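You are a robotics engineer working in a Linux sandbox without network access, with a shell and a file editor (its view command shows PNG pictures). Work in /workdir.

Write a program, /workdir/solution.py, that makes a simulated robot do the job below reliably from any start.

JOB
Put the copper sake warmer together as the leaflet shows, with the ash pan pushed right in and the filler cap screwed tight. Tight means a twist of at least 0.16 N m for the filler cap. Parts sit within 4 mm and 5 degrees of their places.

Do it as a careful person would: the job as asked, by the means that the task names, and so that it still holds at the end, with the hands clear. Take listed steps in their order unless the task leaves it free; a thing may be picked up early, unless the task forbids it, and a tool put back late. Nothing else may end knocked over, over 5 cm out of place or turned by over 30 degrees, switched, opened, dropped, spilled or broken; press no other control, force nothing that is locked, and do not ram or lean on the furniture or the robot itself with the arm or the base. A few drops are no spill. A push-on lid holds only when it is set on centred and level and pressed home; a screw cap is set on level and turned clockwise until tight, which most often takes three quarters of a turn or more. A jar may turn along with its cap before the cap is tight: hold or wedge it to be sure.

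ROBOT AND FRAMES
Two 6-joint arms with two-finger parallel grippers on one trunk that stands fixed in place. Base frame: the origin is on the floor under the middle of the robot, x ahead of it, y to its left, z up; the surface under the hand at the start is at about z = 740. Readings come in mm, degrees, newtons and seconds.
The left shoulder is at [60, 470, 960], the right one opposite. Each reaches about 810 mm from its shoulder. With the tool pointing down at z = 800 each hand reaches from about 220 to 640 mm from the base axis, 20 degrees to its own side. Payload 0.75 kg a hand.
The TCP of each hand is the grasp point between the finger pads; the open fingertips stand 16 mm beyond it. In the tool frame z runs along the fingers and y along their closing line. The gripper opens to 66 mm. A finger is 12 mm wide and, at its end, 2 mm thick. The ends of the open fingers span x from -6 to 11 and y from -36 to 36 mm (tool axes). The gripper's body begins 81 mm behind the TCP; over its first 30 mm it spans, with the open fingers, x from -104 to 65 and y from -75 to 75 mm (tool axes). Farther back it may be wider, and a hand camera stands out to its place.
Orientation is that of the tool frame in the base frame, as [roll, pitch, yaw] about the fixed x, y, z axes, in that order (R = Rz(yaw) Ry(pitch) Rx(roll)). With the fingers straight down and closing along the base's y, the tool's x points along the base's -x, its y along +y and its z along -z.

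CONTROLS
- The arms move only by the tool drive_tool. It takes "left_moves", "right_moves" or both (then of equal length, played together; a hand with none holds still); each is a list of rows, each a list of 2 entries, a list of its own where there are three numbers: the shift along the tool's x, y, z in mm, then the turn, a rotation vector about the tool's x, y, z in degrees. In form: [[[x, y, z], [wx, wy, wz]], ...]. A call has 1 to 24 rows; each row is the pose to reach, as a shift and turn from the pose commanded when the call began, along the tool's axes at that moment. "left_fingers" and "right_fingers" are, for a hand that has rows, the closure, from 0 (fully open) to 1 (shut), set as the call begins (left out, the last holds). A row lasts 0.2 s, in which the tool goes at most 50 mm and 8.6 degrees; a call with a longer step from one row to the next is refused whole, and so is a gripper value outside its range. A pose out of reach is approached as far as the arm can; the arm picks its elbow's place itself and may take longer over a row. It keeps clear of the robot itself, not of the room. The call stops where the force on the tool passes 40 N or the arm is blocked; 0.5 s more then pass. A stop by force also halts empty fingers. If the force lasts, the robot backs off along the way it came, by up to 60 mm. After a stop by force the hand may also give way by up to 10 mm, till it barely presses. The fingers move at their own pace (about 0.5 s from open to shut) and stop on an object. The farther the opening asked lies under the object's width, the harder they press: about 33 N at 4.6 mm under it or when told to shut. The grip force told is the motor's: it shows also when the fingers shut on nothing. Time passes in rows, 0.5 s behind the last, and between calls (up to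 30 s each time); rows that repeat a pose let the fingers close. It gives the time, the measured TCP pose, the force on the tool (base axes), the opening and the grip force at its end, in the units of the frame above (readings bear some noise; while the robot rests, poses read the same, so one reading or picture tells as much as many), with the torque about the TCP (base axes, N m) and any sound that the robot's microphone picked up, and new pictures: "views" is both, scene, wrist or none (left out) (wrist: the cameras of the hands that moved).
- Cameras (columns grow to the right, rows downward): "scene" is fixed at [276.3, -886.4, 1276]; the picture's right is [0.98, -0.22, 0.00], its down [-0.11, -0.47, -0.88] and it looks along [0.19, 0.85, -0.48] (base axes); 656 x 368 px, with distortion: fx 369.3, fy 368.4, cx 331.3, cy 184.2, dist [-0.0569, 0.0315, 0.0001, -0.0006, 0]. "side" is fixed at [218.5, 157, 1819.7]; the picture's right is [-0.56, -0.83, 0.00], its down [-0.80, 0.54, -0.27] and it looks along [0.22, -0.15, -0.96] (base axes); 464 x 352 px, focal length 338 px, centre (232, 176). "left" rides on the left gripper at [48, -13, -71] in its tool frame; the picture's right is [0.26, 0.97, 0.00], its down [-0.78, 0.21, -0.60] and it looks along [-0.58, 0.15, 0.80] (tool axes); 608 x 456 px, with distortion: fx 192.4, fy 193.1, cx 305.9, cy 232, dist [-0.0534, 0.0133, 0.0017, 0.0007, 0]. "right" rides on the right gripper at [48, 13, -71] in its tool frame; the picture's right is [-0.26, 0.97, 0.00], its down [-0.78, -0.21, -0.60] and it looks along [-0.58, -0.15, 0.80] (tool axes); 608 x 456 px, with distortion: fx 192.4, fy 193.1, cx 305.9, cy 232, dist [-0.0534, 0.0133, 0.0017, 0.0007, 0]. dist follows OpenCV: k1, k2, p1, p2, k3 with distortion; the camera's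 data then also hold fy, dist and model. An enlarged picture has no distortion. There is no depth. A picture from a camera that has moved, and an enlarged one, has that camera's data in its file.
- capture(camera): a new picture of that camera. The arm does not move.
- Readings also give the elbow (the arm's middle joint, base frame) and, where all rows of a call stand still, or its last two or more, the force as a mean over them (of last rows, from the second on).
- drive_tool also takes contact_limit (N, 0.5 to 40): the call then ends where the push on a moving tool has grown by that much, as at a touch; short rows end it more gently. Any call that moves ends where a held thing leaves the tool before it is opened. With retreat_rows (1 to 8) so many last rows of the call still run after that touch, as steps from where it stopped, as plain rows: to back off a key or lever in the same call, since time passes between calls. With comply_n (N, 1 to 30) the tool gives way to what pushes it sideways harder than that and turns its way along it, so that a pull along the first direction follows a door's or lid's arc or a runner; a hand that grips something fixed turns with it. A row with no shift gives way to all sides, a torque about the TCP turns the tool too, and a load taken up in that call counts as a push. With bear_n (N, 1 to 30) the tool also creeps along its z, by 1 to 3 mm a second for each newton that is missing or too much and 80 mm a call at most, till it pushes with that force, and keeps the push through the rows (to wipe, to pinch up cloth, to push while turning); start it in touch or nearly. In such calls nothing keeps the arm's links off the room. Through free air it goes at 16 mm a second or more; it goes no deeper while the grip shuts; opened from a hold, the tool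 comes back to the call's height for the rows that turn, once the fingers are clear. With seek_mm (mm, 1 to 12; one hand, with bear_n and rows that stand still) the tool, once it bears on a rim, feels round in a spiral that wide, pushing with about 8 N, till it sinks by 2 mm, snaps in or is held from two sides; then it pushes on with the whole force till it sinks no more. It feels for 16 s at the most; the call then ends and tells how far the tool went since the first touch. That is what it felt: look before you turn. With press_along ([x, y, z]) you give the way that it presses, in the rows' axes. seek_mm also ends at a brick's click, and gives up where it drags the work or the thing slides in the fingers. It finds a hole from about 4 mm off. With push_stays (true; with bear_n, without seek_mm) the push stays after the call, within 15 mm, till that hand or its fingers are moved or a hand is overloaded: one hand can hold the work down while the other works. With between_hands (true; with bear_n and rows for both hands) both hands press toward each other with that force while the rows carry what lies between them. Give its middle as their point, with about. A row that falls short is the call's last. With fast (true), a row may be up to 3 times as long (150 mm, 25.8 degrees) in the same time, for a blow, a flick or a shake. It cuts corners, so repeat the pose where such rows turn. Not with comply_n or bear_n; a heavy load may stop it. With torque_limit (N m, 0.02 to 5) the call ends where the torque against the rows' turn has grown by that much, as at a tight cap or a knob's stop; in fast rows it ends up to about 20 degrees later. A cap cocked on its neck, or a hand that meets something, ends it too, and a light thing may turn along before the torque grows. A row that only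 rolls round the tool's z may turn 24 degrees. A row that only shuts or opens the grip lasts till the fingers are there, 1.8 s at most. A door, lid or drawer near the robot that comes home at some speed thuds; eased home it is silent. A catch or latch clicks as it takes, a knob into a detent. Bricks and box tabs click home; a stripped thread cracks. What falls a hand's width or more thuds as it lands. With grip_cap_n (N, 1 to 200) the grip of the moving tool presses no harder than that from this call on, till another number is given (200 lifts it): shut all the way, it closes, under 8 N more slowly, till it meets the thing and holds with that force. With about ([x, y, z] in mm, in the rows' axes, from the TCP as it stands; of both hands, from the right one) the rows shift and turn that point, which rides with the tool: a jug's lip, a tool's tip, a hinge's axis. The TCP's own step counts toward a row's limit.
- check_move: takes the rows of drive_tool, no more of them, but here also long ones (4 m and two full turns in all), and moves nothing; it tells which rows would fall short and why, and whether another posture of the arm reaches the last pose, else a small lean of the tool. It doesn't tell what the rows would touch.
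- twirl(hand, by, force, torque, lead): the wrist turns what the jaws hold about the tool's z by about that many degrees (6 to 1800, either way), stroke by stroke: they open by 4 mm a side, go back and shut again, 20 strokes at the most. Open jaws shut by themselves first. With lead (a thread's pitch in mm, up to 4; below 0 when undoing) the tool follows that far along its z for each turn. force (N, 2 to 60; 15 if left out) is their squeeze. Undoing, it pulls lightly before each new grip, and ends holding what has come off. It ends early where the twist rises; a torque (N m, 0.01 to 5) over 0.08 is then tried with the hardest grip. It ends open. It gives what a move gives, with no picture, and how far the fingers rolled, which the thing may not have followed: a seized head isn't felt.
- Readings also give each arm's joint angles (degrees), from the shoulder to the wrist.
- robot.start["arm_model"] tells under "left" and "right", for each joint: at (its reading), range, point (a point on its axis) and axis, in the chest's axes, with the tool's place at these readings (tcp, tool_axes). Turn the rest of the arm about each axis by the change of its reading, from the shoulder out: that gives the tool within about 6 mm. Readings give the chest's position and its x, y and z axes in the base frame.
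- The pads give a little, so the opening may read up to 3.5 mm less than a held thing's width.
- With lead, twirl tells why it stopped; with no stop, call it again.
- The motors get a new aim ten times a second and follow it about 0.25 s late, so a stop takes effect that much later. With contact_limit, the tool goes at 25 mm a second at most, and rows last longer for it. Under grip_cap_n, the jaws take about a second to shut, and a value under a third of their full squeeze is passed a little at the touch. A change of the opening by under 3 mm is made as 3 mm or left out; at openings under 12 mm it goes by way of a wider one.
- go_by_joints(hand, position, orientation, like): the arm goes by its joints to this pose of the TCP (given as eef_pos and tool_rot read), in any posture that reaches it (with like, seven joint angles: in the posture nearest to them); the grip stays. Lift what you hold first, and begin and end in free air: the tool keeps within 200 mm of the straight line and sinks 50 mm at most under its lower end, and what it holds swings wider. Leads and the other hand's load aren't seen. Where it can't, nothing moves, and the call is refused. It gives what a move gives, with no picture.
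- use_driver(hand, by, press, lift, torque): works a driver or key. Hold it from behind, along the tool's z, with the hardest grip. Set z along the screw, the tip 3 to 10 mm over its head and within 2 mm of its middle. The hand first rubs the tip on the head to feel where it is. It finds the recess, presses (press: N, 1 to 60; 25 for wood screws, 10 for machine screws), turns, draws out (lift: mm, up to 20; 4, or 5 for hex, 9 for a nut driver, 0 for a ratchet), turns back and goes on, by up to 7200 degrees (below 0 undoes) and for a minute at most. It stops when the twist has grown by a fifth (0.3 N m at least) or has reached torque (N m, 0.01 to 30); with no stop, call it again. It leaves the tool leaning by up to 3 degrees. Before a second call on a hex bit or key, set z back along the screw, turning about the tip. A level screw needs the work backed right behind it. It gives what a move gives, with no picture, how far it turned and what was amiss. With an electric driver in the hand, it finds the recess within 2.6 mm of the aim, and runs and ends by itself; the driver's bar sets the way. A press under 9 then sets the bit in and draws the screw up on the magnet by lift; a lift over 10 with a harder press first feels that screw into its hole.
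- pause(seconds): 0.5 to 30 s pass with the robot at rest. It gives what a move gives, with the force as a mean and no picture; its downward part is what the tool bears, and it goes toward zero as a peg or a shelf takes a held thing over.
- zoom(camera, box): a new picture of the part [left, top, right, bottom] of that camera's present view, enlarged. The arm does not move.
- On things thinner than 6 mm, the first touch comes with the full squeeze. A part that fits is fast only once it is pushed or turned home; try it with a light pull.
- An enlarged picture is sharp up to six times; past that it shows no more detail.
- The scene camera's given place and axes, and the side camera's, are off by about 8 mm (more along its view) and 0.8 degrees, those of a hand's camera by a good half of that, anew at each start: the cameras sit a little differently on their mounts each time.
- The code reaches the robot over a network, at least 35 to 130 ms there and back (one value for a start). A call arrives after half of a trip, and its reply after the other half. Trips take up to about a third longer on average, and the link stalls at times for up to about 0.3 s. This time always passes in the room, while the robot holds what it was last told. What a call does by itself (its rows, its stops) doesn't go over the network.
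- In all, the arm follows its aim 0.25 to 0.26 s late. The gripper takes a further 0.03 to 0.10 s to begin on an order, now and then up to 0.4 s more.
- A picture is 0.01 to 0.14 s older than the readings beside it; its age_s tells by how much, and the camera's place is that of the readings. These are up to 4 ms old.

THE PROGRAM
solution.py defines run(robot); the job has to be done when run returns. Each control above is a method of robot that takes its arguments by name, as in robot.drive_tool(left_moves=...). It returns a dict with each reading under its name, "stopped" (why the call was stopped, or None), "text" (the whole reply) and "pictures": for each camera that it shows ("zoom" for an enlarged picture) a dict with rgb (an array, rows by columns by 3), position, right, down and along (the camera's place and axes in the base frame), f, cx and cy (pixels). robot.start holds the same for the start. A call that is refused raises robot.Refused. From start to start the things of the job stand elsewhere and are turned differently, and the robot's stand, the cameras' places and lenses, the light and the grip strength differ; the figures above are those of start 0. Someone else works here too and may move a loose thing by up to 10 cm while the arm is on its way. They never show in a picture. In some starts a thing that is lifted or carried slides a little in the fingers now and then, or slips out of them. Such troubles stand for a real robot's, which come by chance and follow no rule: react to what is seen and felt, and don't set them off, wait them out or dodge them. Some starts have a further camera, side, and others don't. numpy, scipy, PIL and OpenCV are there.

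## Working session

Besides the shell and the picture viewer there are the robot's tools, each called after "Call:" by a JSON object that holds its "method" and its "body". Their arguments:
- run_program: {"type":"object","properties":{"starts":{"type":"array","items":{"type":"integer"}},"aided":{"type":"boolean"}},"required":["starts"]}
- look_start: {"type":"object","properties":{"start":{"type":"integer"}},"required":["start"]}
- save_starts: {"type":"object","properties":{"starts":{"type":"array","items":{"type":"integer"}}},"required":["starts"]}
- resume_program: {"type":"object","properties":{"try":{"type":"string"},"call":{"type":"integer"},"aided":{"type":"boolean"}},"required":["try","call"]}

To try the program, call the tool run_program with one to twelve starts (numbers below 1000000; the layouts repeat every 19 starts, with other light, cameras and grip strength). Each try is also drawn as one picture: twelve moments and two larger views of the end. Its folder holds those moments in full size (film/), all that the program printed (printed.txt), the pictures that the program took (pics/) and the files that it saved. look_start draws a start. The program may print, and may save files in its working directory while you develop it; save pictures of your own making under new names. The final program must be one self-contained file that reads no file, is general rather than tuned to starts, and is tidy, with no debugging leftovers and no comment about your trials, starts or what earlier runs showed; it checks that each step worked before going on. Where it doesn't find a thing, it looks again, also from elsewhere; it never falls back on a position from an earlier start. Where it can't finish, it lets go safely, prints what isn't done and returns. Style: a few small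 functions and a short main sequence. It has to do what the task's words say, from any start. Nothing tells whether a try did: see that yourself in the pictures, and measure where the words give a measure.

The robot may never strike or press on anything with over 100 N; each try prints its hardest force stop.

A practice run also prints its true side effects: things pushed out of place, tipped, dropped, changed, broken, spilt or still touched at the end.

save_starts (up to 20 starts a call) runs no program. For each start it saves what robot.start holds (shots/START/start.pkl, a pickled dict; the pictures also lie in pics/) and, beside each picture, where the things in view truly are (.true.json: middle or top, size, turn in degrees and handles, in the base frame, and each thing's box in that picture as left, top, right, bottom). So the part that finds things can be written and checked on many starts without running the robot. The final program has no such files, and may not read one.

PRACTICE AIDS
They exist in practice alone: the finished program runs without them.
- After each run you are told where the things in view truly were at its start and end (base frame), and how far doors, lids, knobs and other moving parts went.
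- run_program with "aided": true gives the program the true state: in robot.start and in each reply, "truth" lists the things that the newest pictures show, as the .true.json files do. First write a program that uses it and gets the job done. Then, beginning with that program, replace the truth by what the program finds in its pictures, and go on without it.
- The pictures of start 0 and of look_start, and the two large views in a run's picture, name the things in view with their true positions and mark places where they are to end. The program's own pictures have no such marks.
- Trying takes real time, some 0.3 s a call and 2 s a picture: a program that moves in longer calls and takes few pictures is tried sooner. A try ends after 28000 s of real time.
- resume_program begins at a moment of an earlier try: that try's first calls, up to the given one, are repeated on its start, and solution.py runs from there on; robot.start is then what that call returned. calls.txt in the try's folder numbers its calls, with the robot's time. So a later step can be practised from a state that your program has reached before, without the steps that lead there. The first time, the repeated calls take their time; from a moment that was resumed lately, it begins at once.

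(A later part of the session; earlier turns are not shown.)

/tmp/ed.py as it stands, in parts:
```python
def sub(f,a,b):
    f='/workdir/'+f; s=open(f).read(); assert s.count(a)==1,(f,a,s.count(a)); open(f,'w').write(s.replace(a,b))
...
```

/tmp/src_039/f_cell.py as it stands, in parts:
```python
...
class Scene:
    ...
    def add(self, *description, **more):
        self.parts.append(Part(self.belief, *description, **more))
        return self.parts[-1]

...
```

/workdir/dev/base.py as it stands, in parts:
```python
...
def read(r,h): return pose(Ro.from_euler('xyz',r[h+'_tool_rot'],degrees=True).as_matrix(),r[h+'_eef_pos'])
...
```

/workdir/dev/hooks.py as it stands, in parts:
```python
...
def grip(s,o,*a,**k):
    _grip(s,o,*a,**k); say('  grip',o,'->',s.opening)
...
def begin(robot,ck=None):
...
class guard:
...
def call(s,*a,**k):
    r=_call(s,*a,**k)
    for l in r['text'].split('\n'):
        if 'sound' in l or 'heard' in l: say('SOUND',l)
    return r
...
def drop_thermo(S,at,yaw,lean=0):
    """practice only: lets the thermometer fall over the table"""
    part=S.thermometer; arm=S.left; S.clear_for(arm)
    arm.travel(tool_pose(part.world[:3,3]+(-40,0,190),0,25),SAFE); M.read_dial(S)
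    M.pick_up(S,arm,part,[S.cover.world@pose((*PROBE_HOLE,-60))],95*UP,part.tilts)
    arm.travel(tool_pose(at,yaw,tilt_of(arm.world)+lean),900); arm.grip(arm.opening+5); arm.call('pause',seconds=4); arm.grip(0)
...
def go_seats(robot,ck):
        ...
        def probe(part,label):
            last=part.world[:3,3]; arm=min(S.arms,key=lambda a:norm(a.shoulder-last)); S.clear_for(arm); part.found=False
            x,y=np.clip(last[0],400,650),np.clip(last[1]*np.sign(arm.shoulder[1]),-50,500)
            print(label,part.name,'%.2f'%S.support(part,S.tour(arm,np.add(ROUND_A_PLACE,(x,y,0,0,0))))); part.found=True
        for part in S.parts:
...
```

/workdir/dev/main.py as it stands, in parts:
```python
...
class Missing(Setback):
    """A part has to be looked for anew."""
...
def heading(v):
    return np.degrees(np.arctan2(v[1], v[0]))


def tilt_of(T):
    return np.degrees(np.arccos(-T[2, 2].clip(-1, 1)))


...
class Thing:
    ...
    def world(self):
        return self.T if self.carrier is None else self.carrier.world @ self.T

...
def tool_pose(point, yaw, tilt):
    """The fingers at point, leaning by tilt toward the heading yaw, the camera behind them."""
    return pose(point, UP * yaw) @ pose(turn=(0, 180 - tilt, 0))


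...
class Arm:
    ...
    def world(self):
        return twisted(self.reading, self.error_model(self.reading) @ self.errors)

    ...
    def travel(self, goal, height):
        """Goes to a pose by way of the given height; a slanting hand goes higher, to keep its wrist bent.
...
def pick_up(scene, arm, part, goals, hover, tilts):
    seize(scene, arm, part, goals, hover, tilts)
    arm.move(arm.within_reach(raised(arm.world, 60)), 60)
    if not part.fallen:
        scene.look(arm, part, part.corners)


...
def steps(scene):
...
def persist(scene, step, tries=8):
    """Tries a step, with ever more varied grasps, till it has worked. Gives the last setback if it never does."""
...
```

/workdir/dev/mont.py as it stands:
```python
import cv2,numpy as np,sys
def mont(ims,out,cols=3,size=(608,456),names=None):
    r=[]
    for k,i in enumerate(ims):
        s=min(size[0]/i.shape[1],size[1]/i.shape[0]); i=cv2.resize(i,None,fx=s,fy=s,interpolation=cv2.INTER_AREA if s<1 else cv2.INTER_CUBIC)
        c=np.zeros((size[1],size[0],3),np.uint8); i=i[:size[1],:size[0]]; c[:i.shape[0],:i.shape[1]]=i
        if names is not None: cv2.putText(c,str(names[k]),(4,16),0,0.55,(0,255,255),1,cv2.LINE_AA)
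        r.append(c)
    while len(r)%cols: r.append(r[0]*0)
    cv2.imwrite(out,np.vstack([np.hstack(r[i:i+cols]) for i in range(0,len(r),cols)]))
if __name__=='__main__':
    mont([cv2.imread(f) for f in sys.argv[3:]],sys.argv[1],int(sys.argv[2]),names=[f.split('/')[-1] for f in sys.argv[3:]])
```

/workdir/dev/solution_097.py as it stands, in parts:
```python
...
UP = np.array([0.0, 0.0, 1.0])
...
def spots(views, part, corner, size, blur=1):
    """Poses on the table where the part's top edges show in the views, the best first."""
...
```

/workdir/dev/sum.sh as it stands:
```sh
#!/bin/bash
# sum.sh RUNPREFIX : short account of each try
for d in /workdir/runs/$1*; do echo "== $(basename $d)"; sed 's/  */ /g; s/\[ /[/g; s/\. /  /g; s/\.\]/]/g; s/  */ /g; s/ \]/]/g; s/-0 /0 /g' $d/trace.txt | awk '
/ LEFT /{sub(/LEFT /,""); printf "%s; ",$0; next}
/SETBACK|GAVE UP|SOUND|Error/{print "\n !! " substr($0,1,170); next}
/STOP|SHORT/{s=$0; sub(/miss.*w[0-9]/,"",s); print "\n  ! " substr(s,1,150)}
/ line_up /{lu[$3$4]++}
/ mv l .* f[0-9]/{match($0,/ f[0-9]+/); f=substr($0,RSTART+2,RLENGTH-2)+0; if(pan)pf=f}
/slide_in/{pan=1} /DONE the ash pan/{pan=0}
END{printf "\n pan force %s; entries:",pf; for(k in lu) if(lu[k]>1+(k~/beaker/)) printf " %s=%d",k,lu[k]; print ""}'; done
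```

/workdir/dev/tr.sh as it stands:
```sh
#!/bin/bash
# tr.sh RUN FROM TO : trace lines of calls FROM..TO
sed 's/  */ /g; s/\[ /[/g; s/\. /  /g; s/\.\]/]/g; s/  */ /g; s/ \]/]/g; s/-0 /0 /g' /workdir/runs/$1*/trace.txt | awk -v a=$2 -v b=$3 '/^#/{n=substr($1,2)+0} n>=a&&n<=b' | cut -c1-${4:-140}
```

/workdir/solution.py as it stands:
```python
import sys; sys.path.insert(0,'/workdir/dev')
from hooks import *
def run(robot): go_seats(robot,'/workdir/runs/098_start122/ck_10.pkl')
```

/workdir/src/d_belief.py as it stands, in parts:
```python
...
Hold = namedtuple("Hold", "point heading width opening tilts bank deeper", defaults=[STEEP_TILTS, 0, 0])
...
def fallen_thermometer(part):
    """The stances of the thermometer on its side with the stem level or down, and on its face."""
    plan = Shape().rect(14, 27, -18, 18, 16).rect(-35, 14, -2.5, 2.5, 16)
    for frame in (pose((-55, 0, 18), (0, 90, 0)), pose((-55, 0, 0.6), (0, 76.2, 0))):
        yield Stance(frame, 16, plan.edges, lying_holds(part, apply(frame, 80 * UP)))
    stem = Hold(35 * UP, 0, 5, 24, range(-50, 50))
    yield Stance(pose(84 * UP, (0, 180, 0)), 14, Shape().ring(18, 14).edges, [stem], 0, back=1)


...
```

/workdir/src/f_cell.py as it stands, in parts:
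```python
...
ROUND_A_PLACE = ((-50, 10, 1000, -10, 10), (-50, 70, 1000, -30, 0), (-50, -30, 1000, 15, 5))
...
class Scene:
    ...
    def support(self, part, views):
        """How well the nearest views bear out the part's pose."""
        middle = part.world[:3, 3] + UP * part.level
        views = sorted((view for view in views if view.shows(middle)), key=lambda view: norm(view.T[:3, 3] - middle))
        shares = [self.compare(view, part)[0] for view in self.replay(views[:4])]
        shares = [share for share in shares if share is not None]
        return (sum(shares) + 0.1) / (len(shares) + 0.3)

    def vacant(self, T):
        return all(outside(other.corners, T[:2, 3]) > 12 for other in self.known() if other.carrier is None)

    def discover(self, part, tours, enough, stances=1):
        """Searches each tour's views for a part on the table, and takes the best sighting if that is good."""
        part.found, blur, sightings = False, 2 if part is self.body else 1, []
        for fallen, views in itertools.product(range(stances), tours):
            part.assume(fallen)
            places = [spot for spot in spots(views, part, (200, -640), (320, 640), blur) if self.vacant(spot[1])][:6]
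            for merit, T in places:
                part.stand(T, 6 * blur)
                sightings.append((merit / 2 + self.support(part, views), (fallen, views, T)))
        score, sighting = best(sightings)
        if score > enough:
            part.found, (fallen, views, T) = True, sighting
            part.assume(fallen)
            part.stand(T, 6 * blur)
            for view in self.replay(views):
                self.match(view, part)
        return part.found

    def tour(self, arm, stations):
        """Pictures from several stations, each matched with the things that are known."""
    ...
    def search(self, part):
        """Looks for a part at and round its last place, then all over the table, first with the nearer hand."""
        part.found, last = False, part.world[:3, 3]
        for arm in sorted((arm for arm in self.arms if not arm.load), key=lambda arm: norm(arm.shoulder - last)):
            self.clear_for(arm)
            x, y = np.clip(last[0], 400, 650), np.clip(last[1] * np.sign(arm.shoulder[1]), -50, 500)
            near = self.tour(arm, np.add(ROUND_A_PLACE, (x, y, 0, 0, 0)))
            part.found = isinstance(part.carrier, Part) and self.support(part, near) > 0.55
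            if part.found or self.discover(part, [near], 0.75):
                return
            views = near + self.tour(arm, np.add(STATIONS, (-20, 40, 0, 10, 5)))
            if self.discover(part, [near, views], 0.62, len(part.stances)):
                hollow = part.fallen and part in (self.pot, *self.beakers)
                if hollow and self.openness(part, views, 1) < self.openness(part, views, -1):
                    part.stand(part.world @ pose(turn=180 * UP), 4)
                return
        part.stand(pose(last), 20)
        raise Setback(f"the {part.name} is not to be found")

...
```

```bash
cd /workdir; dev/sum.sh 104; printf "import sys; sys.path.insert(0,'/workdir/dev')\nfrom hooks import *\ndef run(robot): go_seats(robot,'/workdir/runs/098_start122/ck_10.pkl')\n" > solution.py
```

```text
== 104_start122

 !! #709 SETBACK the thermometer is not where it was

  ! #791 mv l [-28 16 211] 4.2 SHORT joint 5 at its end 
#814 thermometer [0.6 -0.6 0.9 0.5 -1.3 0]; #835 thermometer [0.2 -0.8 1 0.5 0.4 0]; #855 thermometer [-1.2 0 0.2 0.3 0.1 0]; #873 thermometer [-0.9 -0.3 0.6 0.7 -0.3 0]; 
 pan force ; entries:
```

Call:
{"method": "resume_program", "body": {"try": "098_start122", "call": 660}}

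```text
start 122: the program ran to its end; ended at 1068 s after 75 calls; force stops 0; side effects: none; picture: runs/105_start122/film.png
truly, at the start (base frame, mm): copper warmer body middle [648.0, -162.0, 809.0], turned -102.0 degrees; ash pan middle [421.0, 63.0, 755.0], turned -102.0 degrees; iron fire pot middle [523.0, 179.0, 778.0], turned -110.0 degrees; charcoal briquette middle [438.0, 230.0, 763.0], turned -87.0 degrees; snack grill middle [613.0, 108.0, 772.0], turned 4.0 degrees; bath cover middle [474.0, -460.0, 757.0], turned -97.0 degrees; tin beaker middle [645.0, -374.0, 798.0], turned -118.0 degrees; beaker lid middle [393.0, -246.0, 754.0], turned -125.0 degrees; tin beaker middle [603.0, -513.0, 798.0], turned -99.0 degrees; beaker lid middle [480.0, -321.0, 754.0], turned -70.0 degrees; sake thermometer middle [629.0, 254.0, 786.0], turned -90.0 degrees; filler cap middle [431.0, -85.0, 749.0], turned -53.0 degrees
truly, at the end (base frame, mm): copper warmer body middle [469.0, -21.0, 809.0], turned -111.0 degrees; ash pan middle [462.0, 87.0, 768.0], turned -110.0 degrees; iron fire pot middle [505.0, 72.0, 844.0], turned -72.0 degrees; charcoal briquette middle [506.0, 71.0, 875.0], turned -92.0 degrees; snack grill middle [505.0, 71.0, 882.0], turned 69.0 degrees; bath cover middle [460.0, -43.0, 876.0], turned -111.0 degrees; tin beaker middle [472.0, -82.0, 842.0], turned -99.0 degrees; beaker lid middle [393.0, -246.0, 754.0], turned -125.0 degrees; tin beaker middle [495.0, -20.0, 842.0], turned -64.0 degrees; beaker lid middle [495.0, -21.0, 907.0], turned -46.0 degrees; sake thermometer middle [629.0, 254.0, 786.0], turned -90.0 degrees; filler cap middle [285.0, -156.0, 749.0], turned -53.0 degrees
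seated bath cover 0.49
seated ash pan 0.57
seated grill 0.59
seated fire pot 0.33
seated beaker 0.33
seated beaker 0.55
seated beaker lid 0.53
seated briquette 0.33
empty filler cap 0.22
empty thermometer 0.15
empty beaker lid 0.37
```

```bash
cd /workdir/dev && cat > _e.py <<'E'
from ed import *
sub('src/f_cell.py','''            x, y = np.clip(last[0], 400, 650), np.clip(last[1] * np.sign(arm.shoulder[1]), -50, 500)
            near = self.tour(arm, np.add(ROUND_A_PLACE, (x, y, 0, 0, 0)))
''','''            x, y, z = np.clip(last * (1, np.sign(arm.shoulder[1]), 1) - TABLE * UP, (400, -50, 0), (650, 500, 70))
            near = self.tour(arm, np.add(ROUND_A_PLACE, (x, y, z, 0, 0)))
''')
sub('src/f_cell.py','self.support(part, near) > 0.55','self.support(part, near) > 0.46')
sub('dev/hooks.py','''            x,y=np.clip(last[0],400,650),np.clip(last[1]*np.sign(arm.shoulder[1]),-50,500)
''','''            x,y,z=np.clip(last*(1,np.sign(arm.shoulder[1]),1)-TABLE*UP,(400,-50,0),(650,500,70))
''')
sub('dev/hooks.py','(x,y,0,0,0))))); part.found','(x,y,z,0,0))))); part.found')
E
python3 _e.py; grep -n "__init__\|found" ../src/f_cell.py | head -20
```

```text
11:    def __init__(self, robot):
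39:        return [part for part in self.parts if part.found]
50:        found = best_fit(view, thing.shape, prior, G @ self.belief.P @ G.T, self.screens(view.arm, thing), least)
51:        if found is None:
54:        return found[1], (G, gap(prior, found[0]), found[2], np.outer(depth, depth) + 0.05 ** 2 * np.eye(6))
87:        part.found, blur, sightings = False, 2 if part is self.body else 1, []
96:            part.found, (fallen, views, T) = True, sighting
101:        return part.found
120:                if not self.body.found:
125:            if not (part.found or self.discover(part, [views], 0.65)):
142:        part.found, last = False, part.world[:3, 3]
147:            part.found = isinstance(part.carrier, Part) and self.support(part, near) > 0.46
148:            if part.found or self.discover(part, [near], 0.75):
157:        raise Setback(f"the {part.name} is not to be found")
```

Call:
{"method": "resume_program", "body": {"try": "098_start122", "call": 660}}

```text
start 122: the program ran to its end; ended at 1064 s after 71 calls; force stops 0; side effects: none; picture: runs/106_start122/film.png
truly, at the start (base frame, mm): copper warmer body middle [648.0, -162.0, 809.0], turned -102.0 degrees; ash pan middle [421.0, 63.0, 755.0], turned -102.0 degrees; iron fire pot middle [523.0, 179.0, 778.0], turned -110.0 degrees; charcoal briquette middle [438.0, 230.0, 763.0], turned -87.0 degrees; snack grill middle [613.0, 108.0, 772.0], turned 4.0 degrees; bath cover middle [474.0, -460.0, 757.0], turned -97.0 degrees; tin beaker middle [645.0, -374.0, 798.0], turned -118.0 degrees; beaker lid middle [393.0, -246.0, 754.0], turned -125.0 degrees; tin beaker middle [603.0, -513.0, 798.0], turned -99.0 degrees; beaker lid middle [480.0, -321.0, 754.0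], turned -70.0 degrees; sake thermometer middle [629.0, 254.0, 786.0], turned -90.0 degrees; filler cap middle [431.0, -85.0, 749.0], turned -53.0 degrees
truly, at the end (base frame, mm): copper warmer body middle [469.0, -21.0, 809.0], turned -111.0 degrees; ash pan middle [462.0, 87.0, 768.0], turned -110.0 degrees; iron fire pot middle [505.0, 72.0, 844.0], turned -72.0 degrees; charcoal briquette middle [506.0, 71.0, 875.0], turned -92.0 degrees; snack grill middle [505.0, 71.0, 882.0], turned 69.0 degrees; bath cover middle [460.0, -43.0, 876.0], turned -111.0 degrees; tin beaker middle [472.0, -82.0, 842.0], turned -99.0 degrees; beaker lid middle [393.0, -246.0, 754.0], turned -125.0 degrees; tin beaker middle [495.0, -20.0, 842.0], turned -64.0 degrees; beaker lid middle [495.0, -21.0, 907.0], turned -46.0 degrees; sake thermometer middle [629.0, 254.0, 786.0], turned -90.0 degrees; filler cap middle [285.0, -156.0, 749.0], turned -53.0 degrees
seated bath cover 0.53
seated ash pan 0.57
seated grill 0.59
seated fire pot 0.33
seated beaker 0.33
seated beaker 0.56
seated beaker lid 0.49
seated briquette 0.33
empty filler cap 0.29
empty thermometer 0.11
empty beaker lid 0.45
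```

```bash
cd /workdir && cat >> dev/hooks.py <<'E'
def go_thermos(robot,ck,drops):
    """practice only: several drops in a row, each followed by the whole step"""
    S=begin(robot,ck); part=S.thermometer; arm=S.left
    with guard():
        for at,yaw in drops:
            if part.carrier is None: drop_thermo(S,at,yaw)
            else:
                M.pick_up(S,arm,part,[part.world],95*UP,part.tilts); arm.travel(tool_pose(at,yaw,tilt_of(arm.world)),1040); arm.grip(arm.opening+5); arm.call('pause',seconds=4); arm.grip(0)
            def first():
                if not first.done: first.done=True; raise Missing(part)
                print('found',part.fallen,part.world[:3,3].round(),round(heading(part.world[:,0])))
                list(M.steps(S))[11][1]()
            first.done=False; e=M.persist(S,first,6); print('->',e)
            if e: break
        M.persist(S,partial(M.withdraw,S),2)
E
printf "import sys; sys.path.insert(0,'/workdir/dev')\nfrom hooks import *\ndef run(robot): go_thermos(robot,'/workdir/runs/098_start117/ck_11.pkl',[((600,400,880),-10),((520,300,950),-40),((480,350,860),0),((560,280,900),-20)])\n" > solution.py
```

```text
(no output)
```

Call:
{"method": "resume_program", "body": {"try": "098_start117", "call": 559}}

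```text
start 117: the program ran to its end; ended at 1596 s after 422 calls; force stops 0; side effects: none; picture: runs/107_start117/film.png
truly, at the start (base frame, mm): copper warmer body middle [656.0, 55.0, 809.0], turned -95.0 degrees; ash pan middle [390.0, 239.0, 755.0], turned -87.0 degrees; iron fire pot middle [529.0, 416.0, 778.0], turned -115.0 degrees; charcoal briquette middle [459.0, 324.0, 763.0], turned -98.0 degrees; snack grill middle [702.0, 308.0, 772.0], turned 10.0 degrees; bath cover middle [470.0, -297.0, 757.0], turned -125.0 degrees; tin beaker middle [617.0, -195.0, 798.0], turned -96.0 degrees; beaker lid middle [352.0, 74.0, 754.0], turned -106.0 degrees; tin beaker middle [616.0, -316.0, 798.0], turned -83.0 degrees; beaker lid middle [373.0, -79.0, 754.0], turned -53.0 degrees; sake thermometer middle [629.0, 454.0, 786.0], turned -90.0 degrees; filler cap middle [468.0, 67.0, 749.0], turned -66.0 degrees
truly, at the end (base frame, mm): copper warmer body middle [466.0, -3.0, 809.0], turned -113.0 degrees; ash pan middle [464.0, 106.0, 768.0], turned -113.0 degrees; iron fire pot middle [505.0, 89.0, 844.0], turned -153.0 degrees; charcoal briquette middle [506.0, 89.0, 875.0], turned -121.0 degrees; snack grill middle [505.0, 88.0, 882.0], turned -113.0 degrees; bath cover middle [457.0, -25.0, 876.0], turned -113.0 degrees; tin beaker middle [491.0, -5.0, 842.0], turned -75.0 degrees; beaker lid middle [466.0, -65.0, 907.0], turned -115.0 degrees; tin beaker middle [465.0, -65.0, 842.0], turned -48.0 degrees; beaker lid middle [491.0, -5.0, 907.0], turned -91.0 degrees; sake thermometer middle [492.0, 199.0, 758.0], turned -29.0 degrees; filler cap middle [280.0, -219.0, 749.0], turned -6.0 degrees
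Trying again, as the thermometer is not where it was.
found 3 [520. 330. 740.] 0
Trying again, as the thermometer does not sit in its place.
found 0 [408. -50. 805.] -72
-> None
Trying again, as the thermometer is not where it was.
found 3 [471. 186. 740.] 0
Trying again, as the thermometer is not where it was.
Trying again, as the thermometer is not to be found.
Trying again, as the thermometer is not to be found.
Trying again, as the thermometer is not to be found.
found 1 [425.  98. 740.] 67
-> the thermometer is out of reach
```

```bash
cd /workdir; n=$(grep -n "SETBACK the thermometer is not where" runs/107*/trace.txt | sed -n 2p | cut -d: -f1); tail -n +$n runs/107*/trace.txt | grep -v " mv \| off \|see l body\|see l bath\|DIAL" | sed 's/  */ /g' | cut -c1-150 | head -40; ls runs/107_start117/ov | tail -70 | tr '\n' ' '
```

```text
#789 SETBACK the thermometer is not where it was
#789 recover
#791 grip 50 -> 49.6
#798 discover thermometer 0.75 False [596. 426.] [(0.33, 0, 722, 96), (0.33, 0, 604, 72), (0.33, 0, 596, 426), (0.33, 0, 590, 24)]
#810 see l thermometer 0.67 n180 [-0.3 -0.3 0.1 0. 0. -0. ]
#810 discover thermometer 0.62 True [471. 186.] [(0.64, 3, 472, 186), (0.6, 3, 472, 186), (0.34, 2, 432, 144), (0.34, 1, 624, 452)]
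#810 seat thermometer bath cover
#810 turn_up thermometer
#810 take left thermometer tilt45 hd75
#811 grip 24 -> 23.7
#814 see l thermometer 0.87 n135 [-0.8 0.3 0.4 0.1 0.1 -0. ]
#816 see l thermometer 0.87 n147 [-0. 0.1 0.6 0. -0. -0. ]
#818 grip 0 -> 3.5
#819 carry thermometer
#827 see l thermometer 0.31 n63 NO
#827 SETBACK the thermometer is not where it was
#827 recover
#827 carry thermometer
#833 grip 50 -> 50.1
#842 discover thermometer 0.75 False [550. -84.] [(0.33, 0, 640, 0), (0.33, 0, 612, 18), (0.33, 0, 596, 40), (0.33, 0, 572, 0)]
#854 discover thermometer 0.62 False [ 606. -170.] [(0.37, 1, 424, 146), (0.37, 1, 404, 106), (0.35, 2, 438, 142), (0.35, 1, 408, 106)]
#862 discover thermometer 0.75 False [568. 182.] [(0.33, 0, 568, 182), (0.33, 0, 554, 188), (0.33, 0, 496, 178), (0.25, 0, 290, -164)]
#874 discover thermometer 0.62 False [658. 298.] [(0.33, 3, 638, 232), (0.33, 2, 706, 274), (0.33, 0, 670, 206), (0.33, 0, 662, 176)]
#874 SETBACK the thermometer is not to be found
#874 recover
#884 discover thermometer 0.75 False [704. -28.] [(0.33, 0, 612, 74), (0.33, 0, 594, 44), (0.33, 0, 534, -60), (0.2, 0, 704, -2)]
#896 discover thermometer 0.62 False [808. 56.] [(0.39, 1, 404, 104), (0.34, 2, 788, 60), (0.34, 2, 438, 142), (0.33, 3, 704, 48)]
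#904 discover thermometer 0.75 False [ 520. -118.] [(0.33, 0, 560, 190), (0.33, 0, 520, -118), (0.33, 0, 492, 178), (0.26, 0, 398, 72)]
#916 discover thermometer 0.62 False [736. 280.] [(0.39, 0, 518, -116), (0.33, 3, 630, 232), (0.33, 3, 558, -98), (0.33, 2, 720, 284)]
#916 SETBACK the thermometer is not to be found
#916 recover
#926 discover thermometer 0.75 False [650. 16.] [(0.33, 0, 698, -20), (0.33, 0, 650, 16), (0.33, 0, 616, 54), (0.33, 0, 572, 386)]
#938 discover thermometer 0.62 False [ 544. -118.] [(0.41, 1, 404, 104), (0.4, 1, 422, 148), (0.36, 2, 438, 142), (0.36, 1, 424, 146)]
#946 discover thermometer 0.75 False [570. 208.] [(0.33, 0, 570, 208), (0.33, 0, 556, 174), (0.33, 0, 520, 164), (0.33, 0, 504, 170)]
#958 discover thermometer 0.62 False [642. 266.] [(0.39, 1, 442, 150), (0.33, 3, 738, 406), (0.33, 3, 642, 266), (0.33, 3, 636, 220)]
#958 SETBACK the thermometer is not to be found
#958 recover
#968 discover thermometer 0.75 False [562. -18.] [(0.33, 0, 570, 4), (0.33, 0, 562, -18), (0.33, 0, 556, -90), (0.26, 0, 594, 424)]
#980 discover thermometer 0.62 True [425. 98.] [(0.45, 1, 406, 104), (0.45, 1, 404, 104), (0.43, 1, 424, 146), (0.36, 1, 438, 142)]
#980 seat thermometer bath cover
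810.jpg 814.jpg 816.jpg 827.jpg 838.jpg 840.jpg 842.jpg 844.jpg 846.jpg 848.jpg 850.jpg 852.jpg 854.jpg 858.jpg 860.jpg 862.jpg 864.jpg 866.jpg 868.jpg 870.jpg 872.jpg 874.jpg 878.jpg 880.jpg 882.jpg 884.jpg 886.jpg 888.jpg 890.jpg 892.jpg 894.jpg 896.jpg 900.jpg 902.jpg 904.jpg 906.jpg 908.jpg 910.jpg 912.jpg 914.jpg 916.jpg 920.jpg 922.jpg 924.jpg 926.jpg 928.jpg 930.jpg 932.jpg 934.jpg 936.jpg 938.jpg 942.jpg 944.jpg 946.jpg 948.jpg 950.jpg 952.jpg 954.jpg 956.jpg 958.jpg 962.jpg 964.jpg 966.jpg 968.jpg 970.jpg 972.jpg 974.jpg 976.jpg 978.jpg 980.jpg 
```

```bash
cd /workdir/runs/107_start117/ov && python3 /workdir/dev/mont.py /tmp/m.png 3 827.jpg 838.jpg 842.jpg 846.jpg 850.jpg 880.jpg; cd /workdir; dev/tr.sh 107 818 836 130 | grep -v DIAL
```

```text
#818 grip 0 -> 3.5
#819 mv l [0 0 60] miss [-0.2 0 -0.8 0 0 -0.1] F [3 -1 -7] w3.5 
#819 carry thermometer
#820 mv l [0 0 190] miss [-0.1 1 0.1 0.2 -0.1 0.1] F [2 -1 -6] w3.5 
#821 mv l [0 -1 0] miss [0.4 -0.7 2.2 0.3 -0.1 0.1] F [-11 5 -4] w3.5 
#822 mv l [0 0 -2] miss [-0.5 0 -2.7 0.1 0.5 -0.1] F [14 -9 3] w3.5 
#823 mv l [2 2 3] miss [0.3 1 0.3 0.1 -0.2 -0.1] F [14 -8 2] w3.5 
#824 mv l [0 -1 -0] miss [-1.8 0.2 -1.5 0.1 0.3 0.1] F [-6 1 -1] w3.5 
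#825 mv l [2 -1 1] miss [2.1 -0.2 2.8 -0.1 -0.6 0.3] F [-12 2 -2] w3.5 
#826 mv l [-2 0 -241] miss [3 2.5 0.9 -0.2 -0.1 0.4] F [-9 4 5] w3.5 
#827 see l thermometer 0.31 n63 NO
#827 SETBACK the thermometer is not where it was
#827 recover
#827 carry thermometer
#828 mv l [0 0 238] miss [-0.1 -2.1 -2 -0.1 0.4 -0.5] F [3 -1 -6] w3.5 
#829 mv l [-5 0 2] miss [-2.3 -2 -0.6 -0.1 0 -0] F [16 -3 0] w3.5 
#830 mv l [2 2 -238] miss [3.4 0.4 2.6 0.1 -0.4 0] F [-7 3 4] w3.5 
#831 mv l [-3 0 -28] miss [6.9 0.1 10.1 -1 -0.7 1.1] F [-2 3 11] w1.3 
#832 mv l [0 0 0] miss [0 0 -0.2 0 0 -0] F [2 1 10] w1.3 
#833 grip 50 -> 50.1
#834 mv l [7 24 35] miss [-8.8 -3.4 -10.2 0.9 0.7 -1.2] F [12 -3 -8] w50.1 
```

View /tmp/m.png

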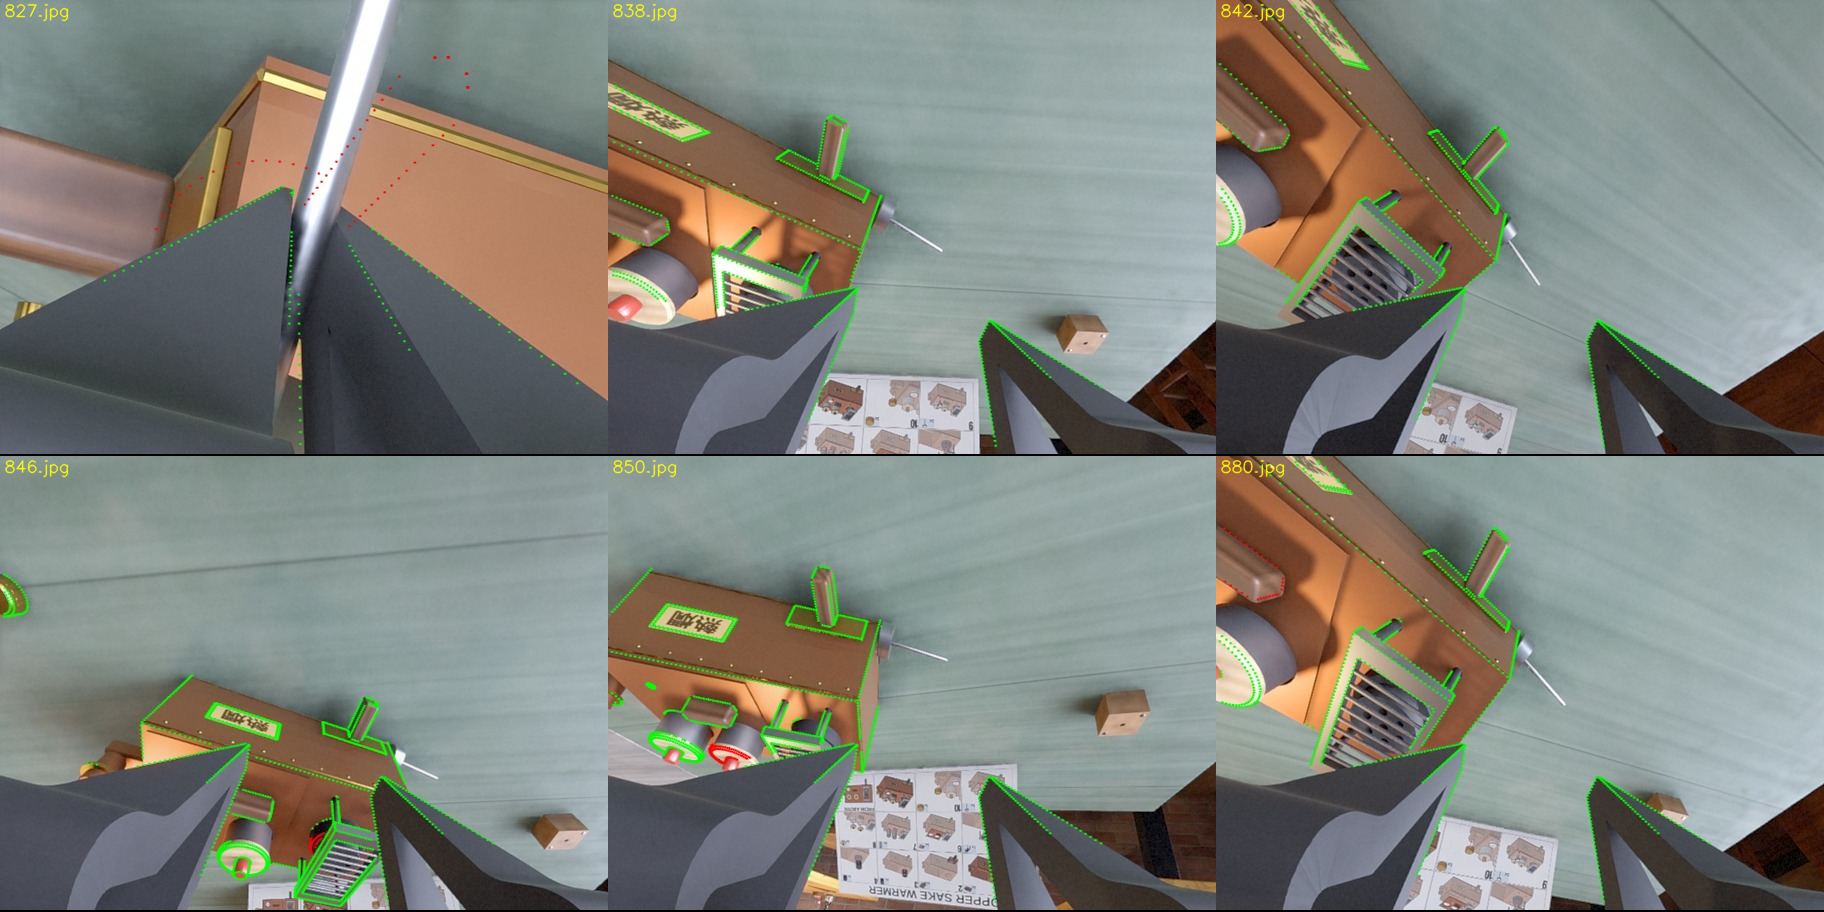

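```bash
cd /workdir/dev && cat > _e.py <<'E'
from ed import *
sub('src/d_belief.py','Hold(35 * UP, 0, 5, 24','Hold(28 * UP, 0, 5, 24')
sub('src/f_cell.py','''            places = [spot for spot in spots(views, part, (200, -640), (320, 640), blur) if self.vacant(spot[1])][:6]
            for merit, T in places:
''','''            places = [spot for spot in spots(views, part, (200, -640), (320, 640), blur) if self.vacant(spot[1])]
            for merit, T in places[:int(6 + 8 * self.whim)]:
''')
E
python3 _e.py; cd /workdir; bash dev/final.sh; awk 'length>120' solution.py | wc -l; python3 -m pyflakes solution.py 2>&1 | head; diff dev/solution_097.py solution.py | grep '^[<>]' | cut -c1-150
```

```text
1670 /workdir/solution.py
0
python3.13: No module named pyflakes
< Stance = namedtuple("Stance", "frame level plan holds period tilts back", defaults=[360, range(-50, -20, 5), 0])
> Stance = namedtuple("Stance", "frame level plan holds period tilts back foot", defaults=[360, range(-50, -20, 5), 0, 0])
<         self.name, self.arm, self.foot, self.upright, self.seated = name, arm, foot, shape, shape
>         self.name, self.arm, self.upright, self.seated = name, arm, shape, shape
<         self.stances = [Stance(pose(), level, shape.edges[abs(shape.edges[:, 2] - level) < 3.5], holds, period, tilts)]
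>         plan = shape.edges[abs(shape.edges[:, 2] - level) < 3.5]
>         self.stances = [Stance(pose(), level, plan, holds, period, tilts, foot=foot)]
<             self.fallen, self.T = fallen, self.T @ self.frame @ inv(self.stances[fallen].frame)
<             self.frame, self.level, self.plan, self.holds, self.period, self.tilts, self.back = self.stances[fallen]
>             stance = self.stances[fallen]
>             self.fallen, self.T = fallen, self.T @ self.frame @ inv(stance.frame)
>             self.frame, self.level, self.plan, self.holds, self.period, self.tilts, self.back, self.foot = stance
> def lying_holds(part, point):
>     """Holds across a round part that lies along x."""
>     return [Hold(point, way, part.holds[0].width, part.holds[0].opening, range(least, 50), bank, 4)
>             for way, least in ((0, -50), (180, 0)) for bank in range(-30, 31, 15)]
> 
> 
<     half, r, hold = part.height / 2, part.radius, part.holds[0]
>     half, r = part.height / 2, part.radius
<     holds = [Hold(UP * r, way, hold.width, hold.opening, range(least, 50), bank, 4)
<              for way, least in ((0, -50), (180, 0)) for bank in range(-30, 31, 15)]
<     yield Stance(pose((-half, 0, r), (0, 90, 0)), r, plan.edges, holds)
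>     yield Stance(pose((-half, 0, r), (0, 90, 0)), r, plan.edges, lying_holds(part, UP * r))
> 
> 
> def fallen_thermometer(part):
>     """The stances of the thermometer on its side with the stem level or down, and on its face."""
>     plan = Shape().rect(14, 27, -18, 18, 16).rect(-35, 14, -2.5, 2.5, 16)
>     for frame in (pose((-55, 0, 18), (0, 90, 0)), pose((-55, 0, 0.6), (0, 76.2, 0))):
>         yield Stance(frame, 16, plan.edges, lying_holds(part, apply(frame, 80 * UP)))
>     stem = Hold(28 * UP, 0, 5, 24, range(-50, 50))
>     yield Stance(pose(84 * UP, (0, 180, 0)), 14, Shape().ring(18, 14).edges, [stem], 0, back=1)
<         self.cover.seated, self.thermometer.turns = cover_shape(seated=True), [pose()]
>         self.cover.seated = cover_shape(seated=True)
>         self.thermometer.stances += fallen_thermometer(self.thermometer)
<     def support(self, part, T, views, doubt):
<         """How well the nearest views bear out that the part stands at about T."""
<         part.stand(T, doubt)
<         middle = T[:3, 3] + UP * part.level
>     def support(self, part, views):
>         """How well the nearest views bear out the part's pose."""
>         middle = part.world[:3, 3] + UP * part.level
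<             places = [spot for spot in spots(views, part, (200, -640), (320, 640), blur) if self.vacant(spot[1])][:6]
<             for merit, T in places:
<                 sightings.append((merit / 2 + self.support(part, T, views, 6 * blur), (fallen, views, T)))
>             places = [spot for spot in spots(views, part, (200, -640), (320, 640), blur) if self.vacant(spot[1])]
>             for merit, T in places[:int(6 + 8 * self.whim)]:
>                 part.stand(T, 6 * blur)
>                 sightings.append((merit / 2 + self.support(part, views), (fallen, views, T)))
<         """Looks for a part round its last place, then all over the table, first with the nearer hand."""
>         """Looks for a part at and round its last place, then all over the table, first with the nearer hand."""
<             x, y = np.clip(last[0], 400, 650), np.clip(last[1] * np.sign(arm.shoulder[1]), -50, 500)
<             near = self.tour(arm, np.add(ROUND_A_PLACE, (x, y, 0, 0, 0)))
<             if self.discover(part, [near], 0.75):
>             x, y, z = np.clip(last * (1, np.sign(arm.shoulder[1]), 1) - TABLE * UP, (400, -50, 0), (650, 500, 70))
>             near = self.tour(arm, np.add(ROUND_A_PLACE, (x, y, z, 0, 0)))
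>             part.found = isinstance(part.carrier, Part) and self.support(part, near) > 0.46
>             if part.found or self.discover(part, [near], 0.75):
<     scene.look(arm, part, np.vstack([part.corners, around(arm.world[:3, 3], 30)]), 2, 0.5)
>     scene.look(arm, part, np.vstack([part.corners, around(arm.world[:3, 3], 30)]), 2, 0.4 if part.carrier else 0.5)
<     room = 90 if part.fallen else 30  # a fallen part may swing down in the fingers
<     part.carrier.travel(pose(hover) @ goal @ inv(part.T), tallest + part.hold.point[2] + room)
>     room = 82 if part.fallen else 22  # a fallen part may swing down in the fingers
>     part.carrier.travel(pose(hover) @ goal @ inv(part.T), tallest + inv(part.T)[2, 3] + room)
< def turn_up(scene, part):
<     """Turns a fallen part a quarter back where it lies, or at a better spot if no grasp suits both ends there."""
<     turns = [turn @ part.stances[part.back].frame @ inv(part.frame) for turn in TURNS]
> def turn_up(scene, part, place):
>     """Turns a fallen part a quarter back where it lies, or at a better spot if no grasp suits both ends there.
> 
>     A part that cannot stand by itself stays in the hand, to go straight to its place.
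>     """
>     stance = part.stances[part.back]
> 
>     def goals():
>         return [(place if stance.foot else part.world) @ turn @ stance.frame @ inv(part.frame) for turn in TURNS]
> 
<     if choose_grasp(scene, part.arm, part, [part.world @ turn for turn in turns], 25 * UP, part.tilts)[0] == -np.inf:
>     if choose_grasp(scene, part.arm, part, goals(), 25 * UP, part.tilts)[0] == -np.inf:
<     pick_up(scene, part.arm, part, [part.world @ turn for turn in turns], 25 * UP, part.tilts)
>     pick_up(scene, part.arm, part, goals(), 25 * UP, part.tilts)
<     part.hold = part.hold._replace(point=UP * part.height / 2)
<     put_down(scene, part, [part.origin @ turn for turn in TURNS])
>     if not stance.foot:
>         put_down(scene, part, [part.origin @ turn for turn in TURNS])
<         turn_up(scene, part)
>         turn_up(scene, part, host.world @ place)
< def stand_thermometer(scene):
<     """Finds the red arc on the dial, which is to face the beakers, and stands the thermometer in the cover."""
<     part, arm = scene.thermometer, scene.left
<     if not arm.load:
<         scene.clear_for(arm)
<         arm.travel(tool_pose(part.world[:3, 3] + (-40, 0, 190), 0, 25), SAFE)
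> def read_dial(scene):
>     """Looks at the thermometer, and takes its heading from the red arc on the dial."""
>     part, arm, ring = scene.thermometer, scene.left, Shape(0.3).ring(11.3, 84).edges[:, :3]
<     ring = Shape(0.3).ring(11.3, 84).edges[:, :3]
<     seat(scene, part, scene.cover, pose((*PROBE_HOLE, -60)), 70)
>     part.turns = [pose()]
> 
> 
> def stand_thermometer(scene):
>     """Stands the thermometer in the cover, and turns it there till the red arc faces the beakers."""
>     part, cover, arm, place = scene.thermometer, scene.cover, scene.left, pose((*PROBE_HOLE, -60))
>     if not (arm.load or part.fallen):
>         scene.clear_for(arm)
>         arm.travel(tool_pose(part.world[:3, 3] + (-40, 0, 190), 0, 25), SAFE)
>         read_dial(scene)
>     if part.carrier is not cover or max(shortfall(part, cover, place, -UP)) > 3:
>         seat(scene, part, cover, place, 70)
>     for _ in range(9):
>         read_dial(scene)
>         askew = heading(part.T[:, 0])
>         if abs(askew) < 2.5:
>             return
>         goal = place @ pose(turn=UP * (askew - np.clip(askew, -35, 35)))
>         seize(scene, arm, part, [cover.world @ goal], 0 * UP, part.tilts)
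>         push(part, cover.world @ goal, -UP)
>         leave(scene, part, cover, goal)
>     raise Setback("the thermometer's dial stays askew")
<         lost.stand(lost.world, 20)
>         if not isinstance(lost.carrier, Part):
>             lost.stand(lost.world, 20)
```

```bash
cd /workdir && wc -l solution.py && head -40 solution.py && python3 -c "import ast,sys; ast.parse(open('solution.py').read()); print('ok')" && cat dev/measure.py && head -30 dev/end082.txt
```

```text
1670 solution.py
"""Puts the copper sake warmer together with two soft arms and their hand cameras.

Lengths are in mm and angles in degrees. A pose is a 4 x 4 matrix; a twist is a shift and a
rotation vector. Every part is known by its edges. One Kalman filter holds the poses of the parts
together with the errors of the arms' readings, and each picture corrects both.
"""
import itertools
from collections import namedtuple
from functools import partial

import cv2
import numpy as np
from numpy.linalg import inv, norm, solve
from scipy.spatial import ConvexHull
from scipy.spatial.transform import Rotation

TABLE = 740.0
UP = np.array([0.0, 0.0, 1.0])
TILTS, STEEP_TILTS = range(0, 50, 5), range(0, 70, 5)
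RANDOM = np.random.default_rng(0)


class Setback(Exception):
    """Something did not go as it should."""


class Missing(Setback):
    """A part has to be looked for anew."""
    reason = "is not where it was"

    def __init__(self, part):
        super().__init__(f"the {part.name} {self.reason}")
        self.part = part


class Unreachable(Missing):
    """There is no way to take a part where it seems to be."""
    reason = "is out of reach"


ok
import sys,numpy as np
# nominal middles in the body's frame; the body's reported middle is 27.7 mm along x from the frame origin
names=[('pan',4,(-72,-43.8,768)),('pot',3,(-72,0,844)),('briq',3,(-72,0,875)),('grill',4,(-72,0,882)),('cover',4,(52.1,0,876)),('bk1',3,(19.1,23.7,842)),('bk2',3,(85.1,23.7,842)),('lid1',3,(19.1,23.7,907)),('lid2',3,(85.1,23.7,907)),('therm',4,(88.1,-37.3,841)),('cap',3,(165.5,0,876))]
for line in open(sys.argv[1]):
    v=list(map(float,line.split())); s,bx,by,yaw=v[:4]; v=v[4:]; a=np.radians(yaw); R=np.array([[np.cos(a),np.sin(a)],[-np.sin(a),np.cos(a)]]); out=[]
    for n,k,nom in names:
        p=v[:k]; v=v[k:]; q=R@(np.array(p[:2])-(bx,by))+(27.7,0)
        e=np.r_[q,p[2]]-nom
        out.append('%s %.1f'%(n,np.linalg.norm(e))+('/%d°'%((p[3]-yaw+90)%180-90) if k==4 else '')+('(%.1f,%.1f)'%tuple(e[:2]) if n=='pan' else ''))
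    print(int(s),' '.join(out))
77 462 15 -120 473 123 768 -120 511 102 844 511 102 875 512 101 882 60 449 -6 876 -120 487 10 842 454 -47 842 487 10 907 454 -47 907 400 -19 841 -121 392 -104 876
78 462 -36 -115 465 72 768 -115 504 54 844 503 55 875 506 53 882 -115 452 -59 876 -115 487 -40 842 460 -100 842 487 -40 907 459 -100 907 404 -76 841 -114 403 -161 876
79 468 1 -110 460 110 768 -110 502 96 844 502 96 875 503 94 882 -110 460 -22 876 -110 494 0 842 471 -62 842 494 0 907 470 -62 907 413 -44 841 -111 421 -128 876
80 456 5 -122 472 113 768 -122 511 89 844 511 89 875 511 89 882 58 443 -16 876 -122 480 1 842 445 -56 842 481 1 907 445 -56 907 394 -27 841 -121 383 -111 876
81 475 -14 -122 489 94 768 -121 526 71 844 526 70 875 528 71 882 58 462 -35 876 -121 499 -18 842 464 -76 842 499 -18 907 464 -77 907 412 -47 841 -121 403 -131 876
82 471 -9 -117 477 100 768 -117 517 79 844 518 79 875 517 79 882 62 460 -31 876 -117 496 -12 842 465 -72 842 495 -12 907 465 -73 907 411 -47 841 -117 408 -131 876
83 468 5 -116 473 114 768 -116 512 93 844 513 93 875 513 93 882 -116 458 -17 876 -116 494 3 842 465 -58 842 493 2 907 465 -57 907 410 -33 841 -117 407 -118 876
84 463 -18 -113 460 91 768 -113 501 74 844 500 75 875 501 74 882 67 454 -41 876 -113 488 -20 842 462 -80 842 488 -20 907 462 -80 907 406 -61 841 -113 409 -145 876
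85 466 -6 -113 465 103 768 -113 506 84 844 506 83 875 507 85 882 66 456 -29 876 -113 491 -6 842 466 -68 842 490 -7 907 465 -68 907 409 -49 841 -113 411 -132 876
86 474 8 -111 467 117 768 -111 508 102 844 507 102 875 509 102 882 70 466 -14 876 -111 498 8 842 477 -54 842 499 8 907 477 -54 907 419 -35 841 -110 425 -121 876
```

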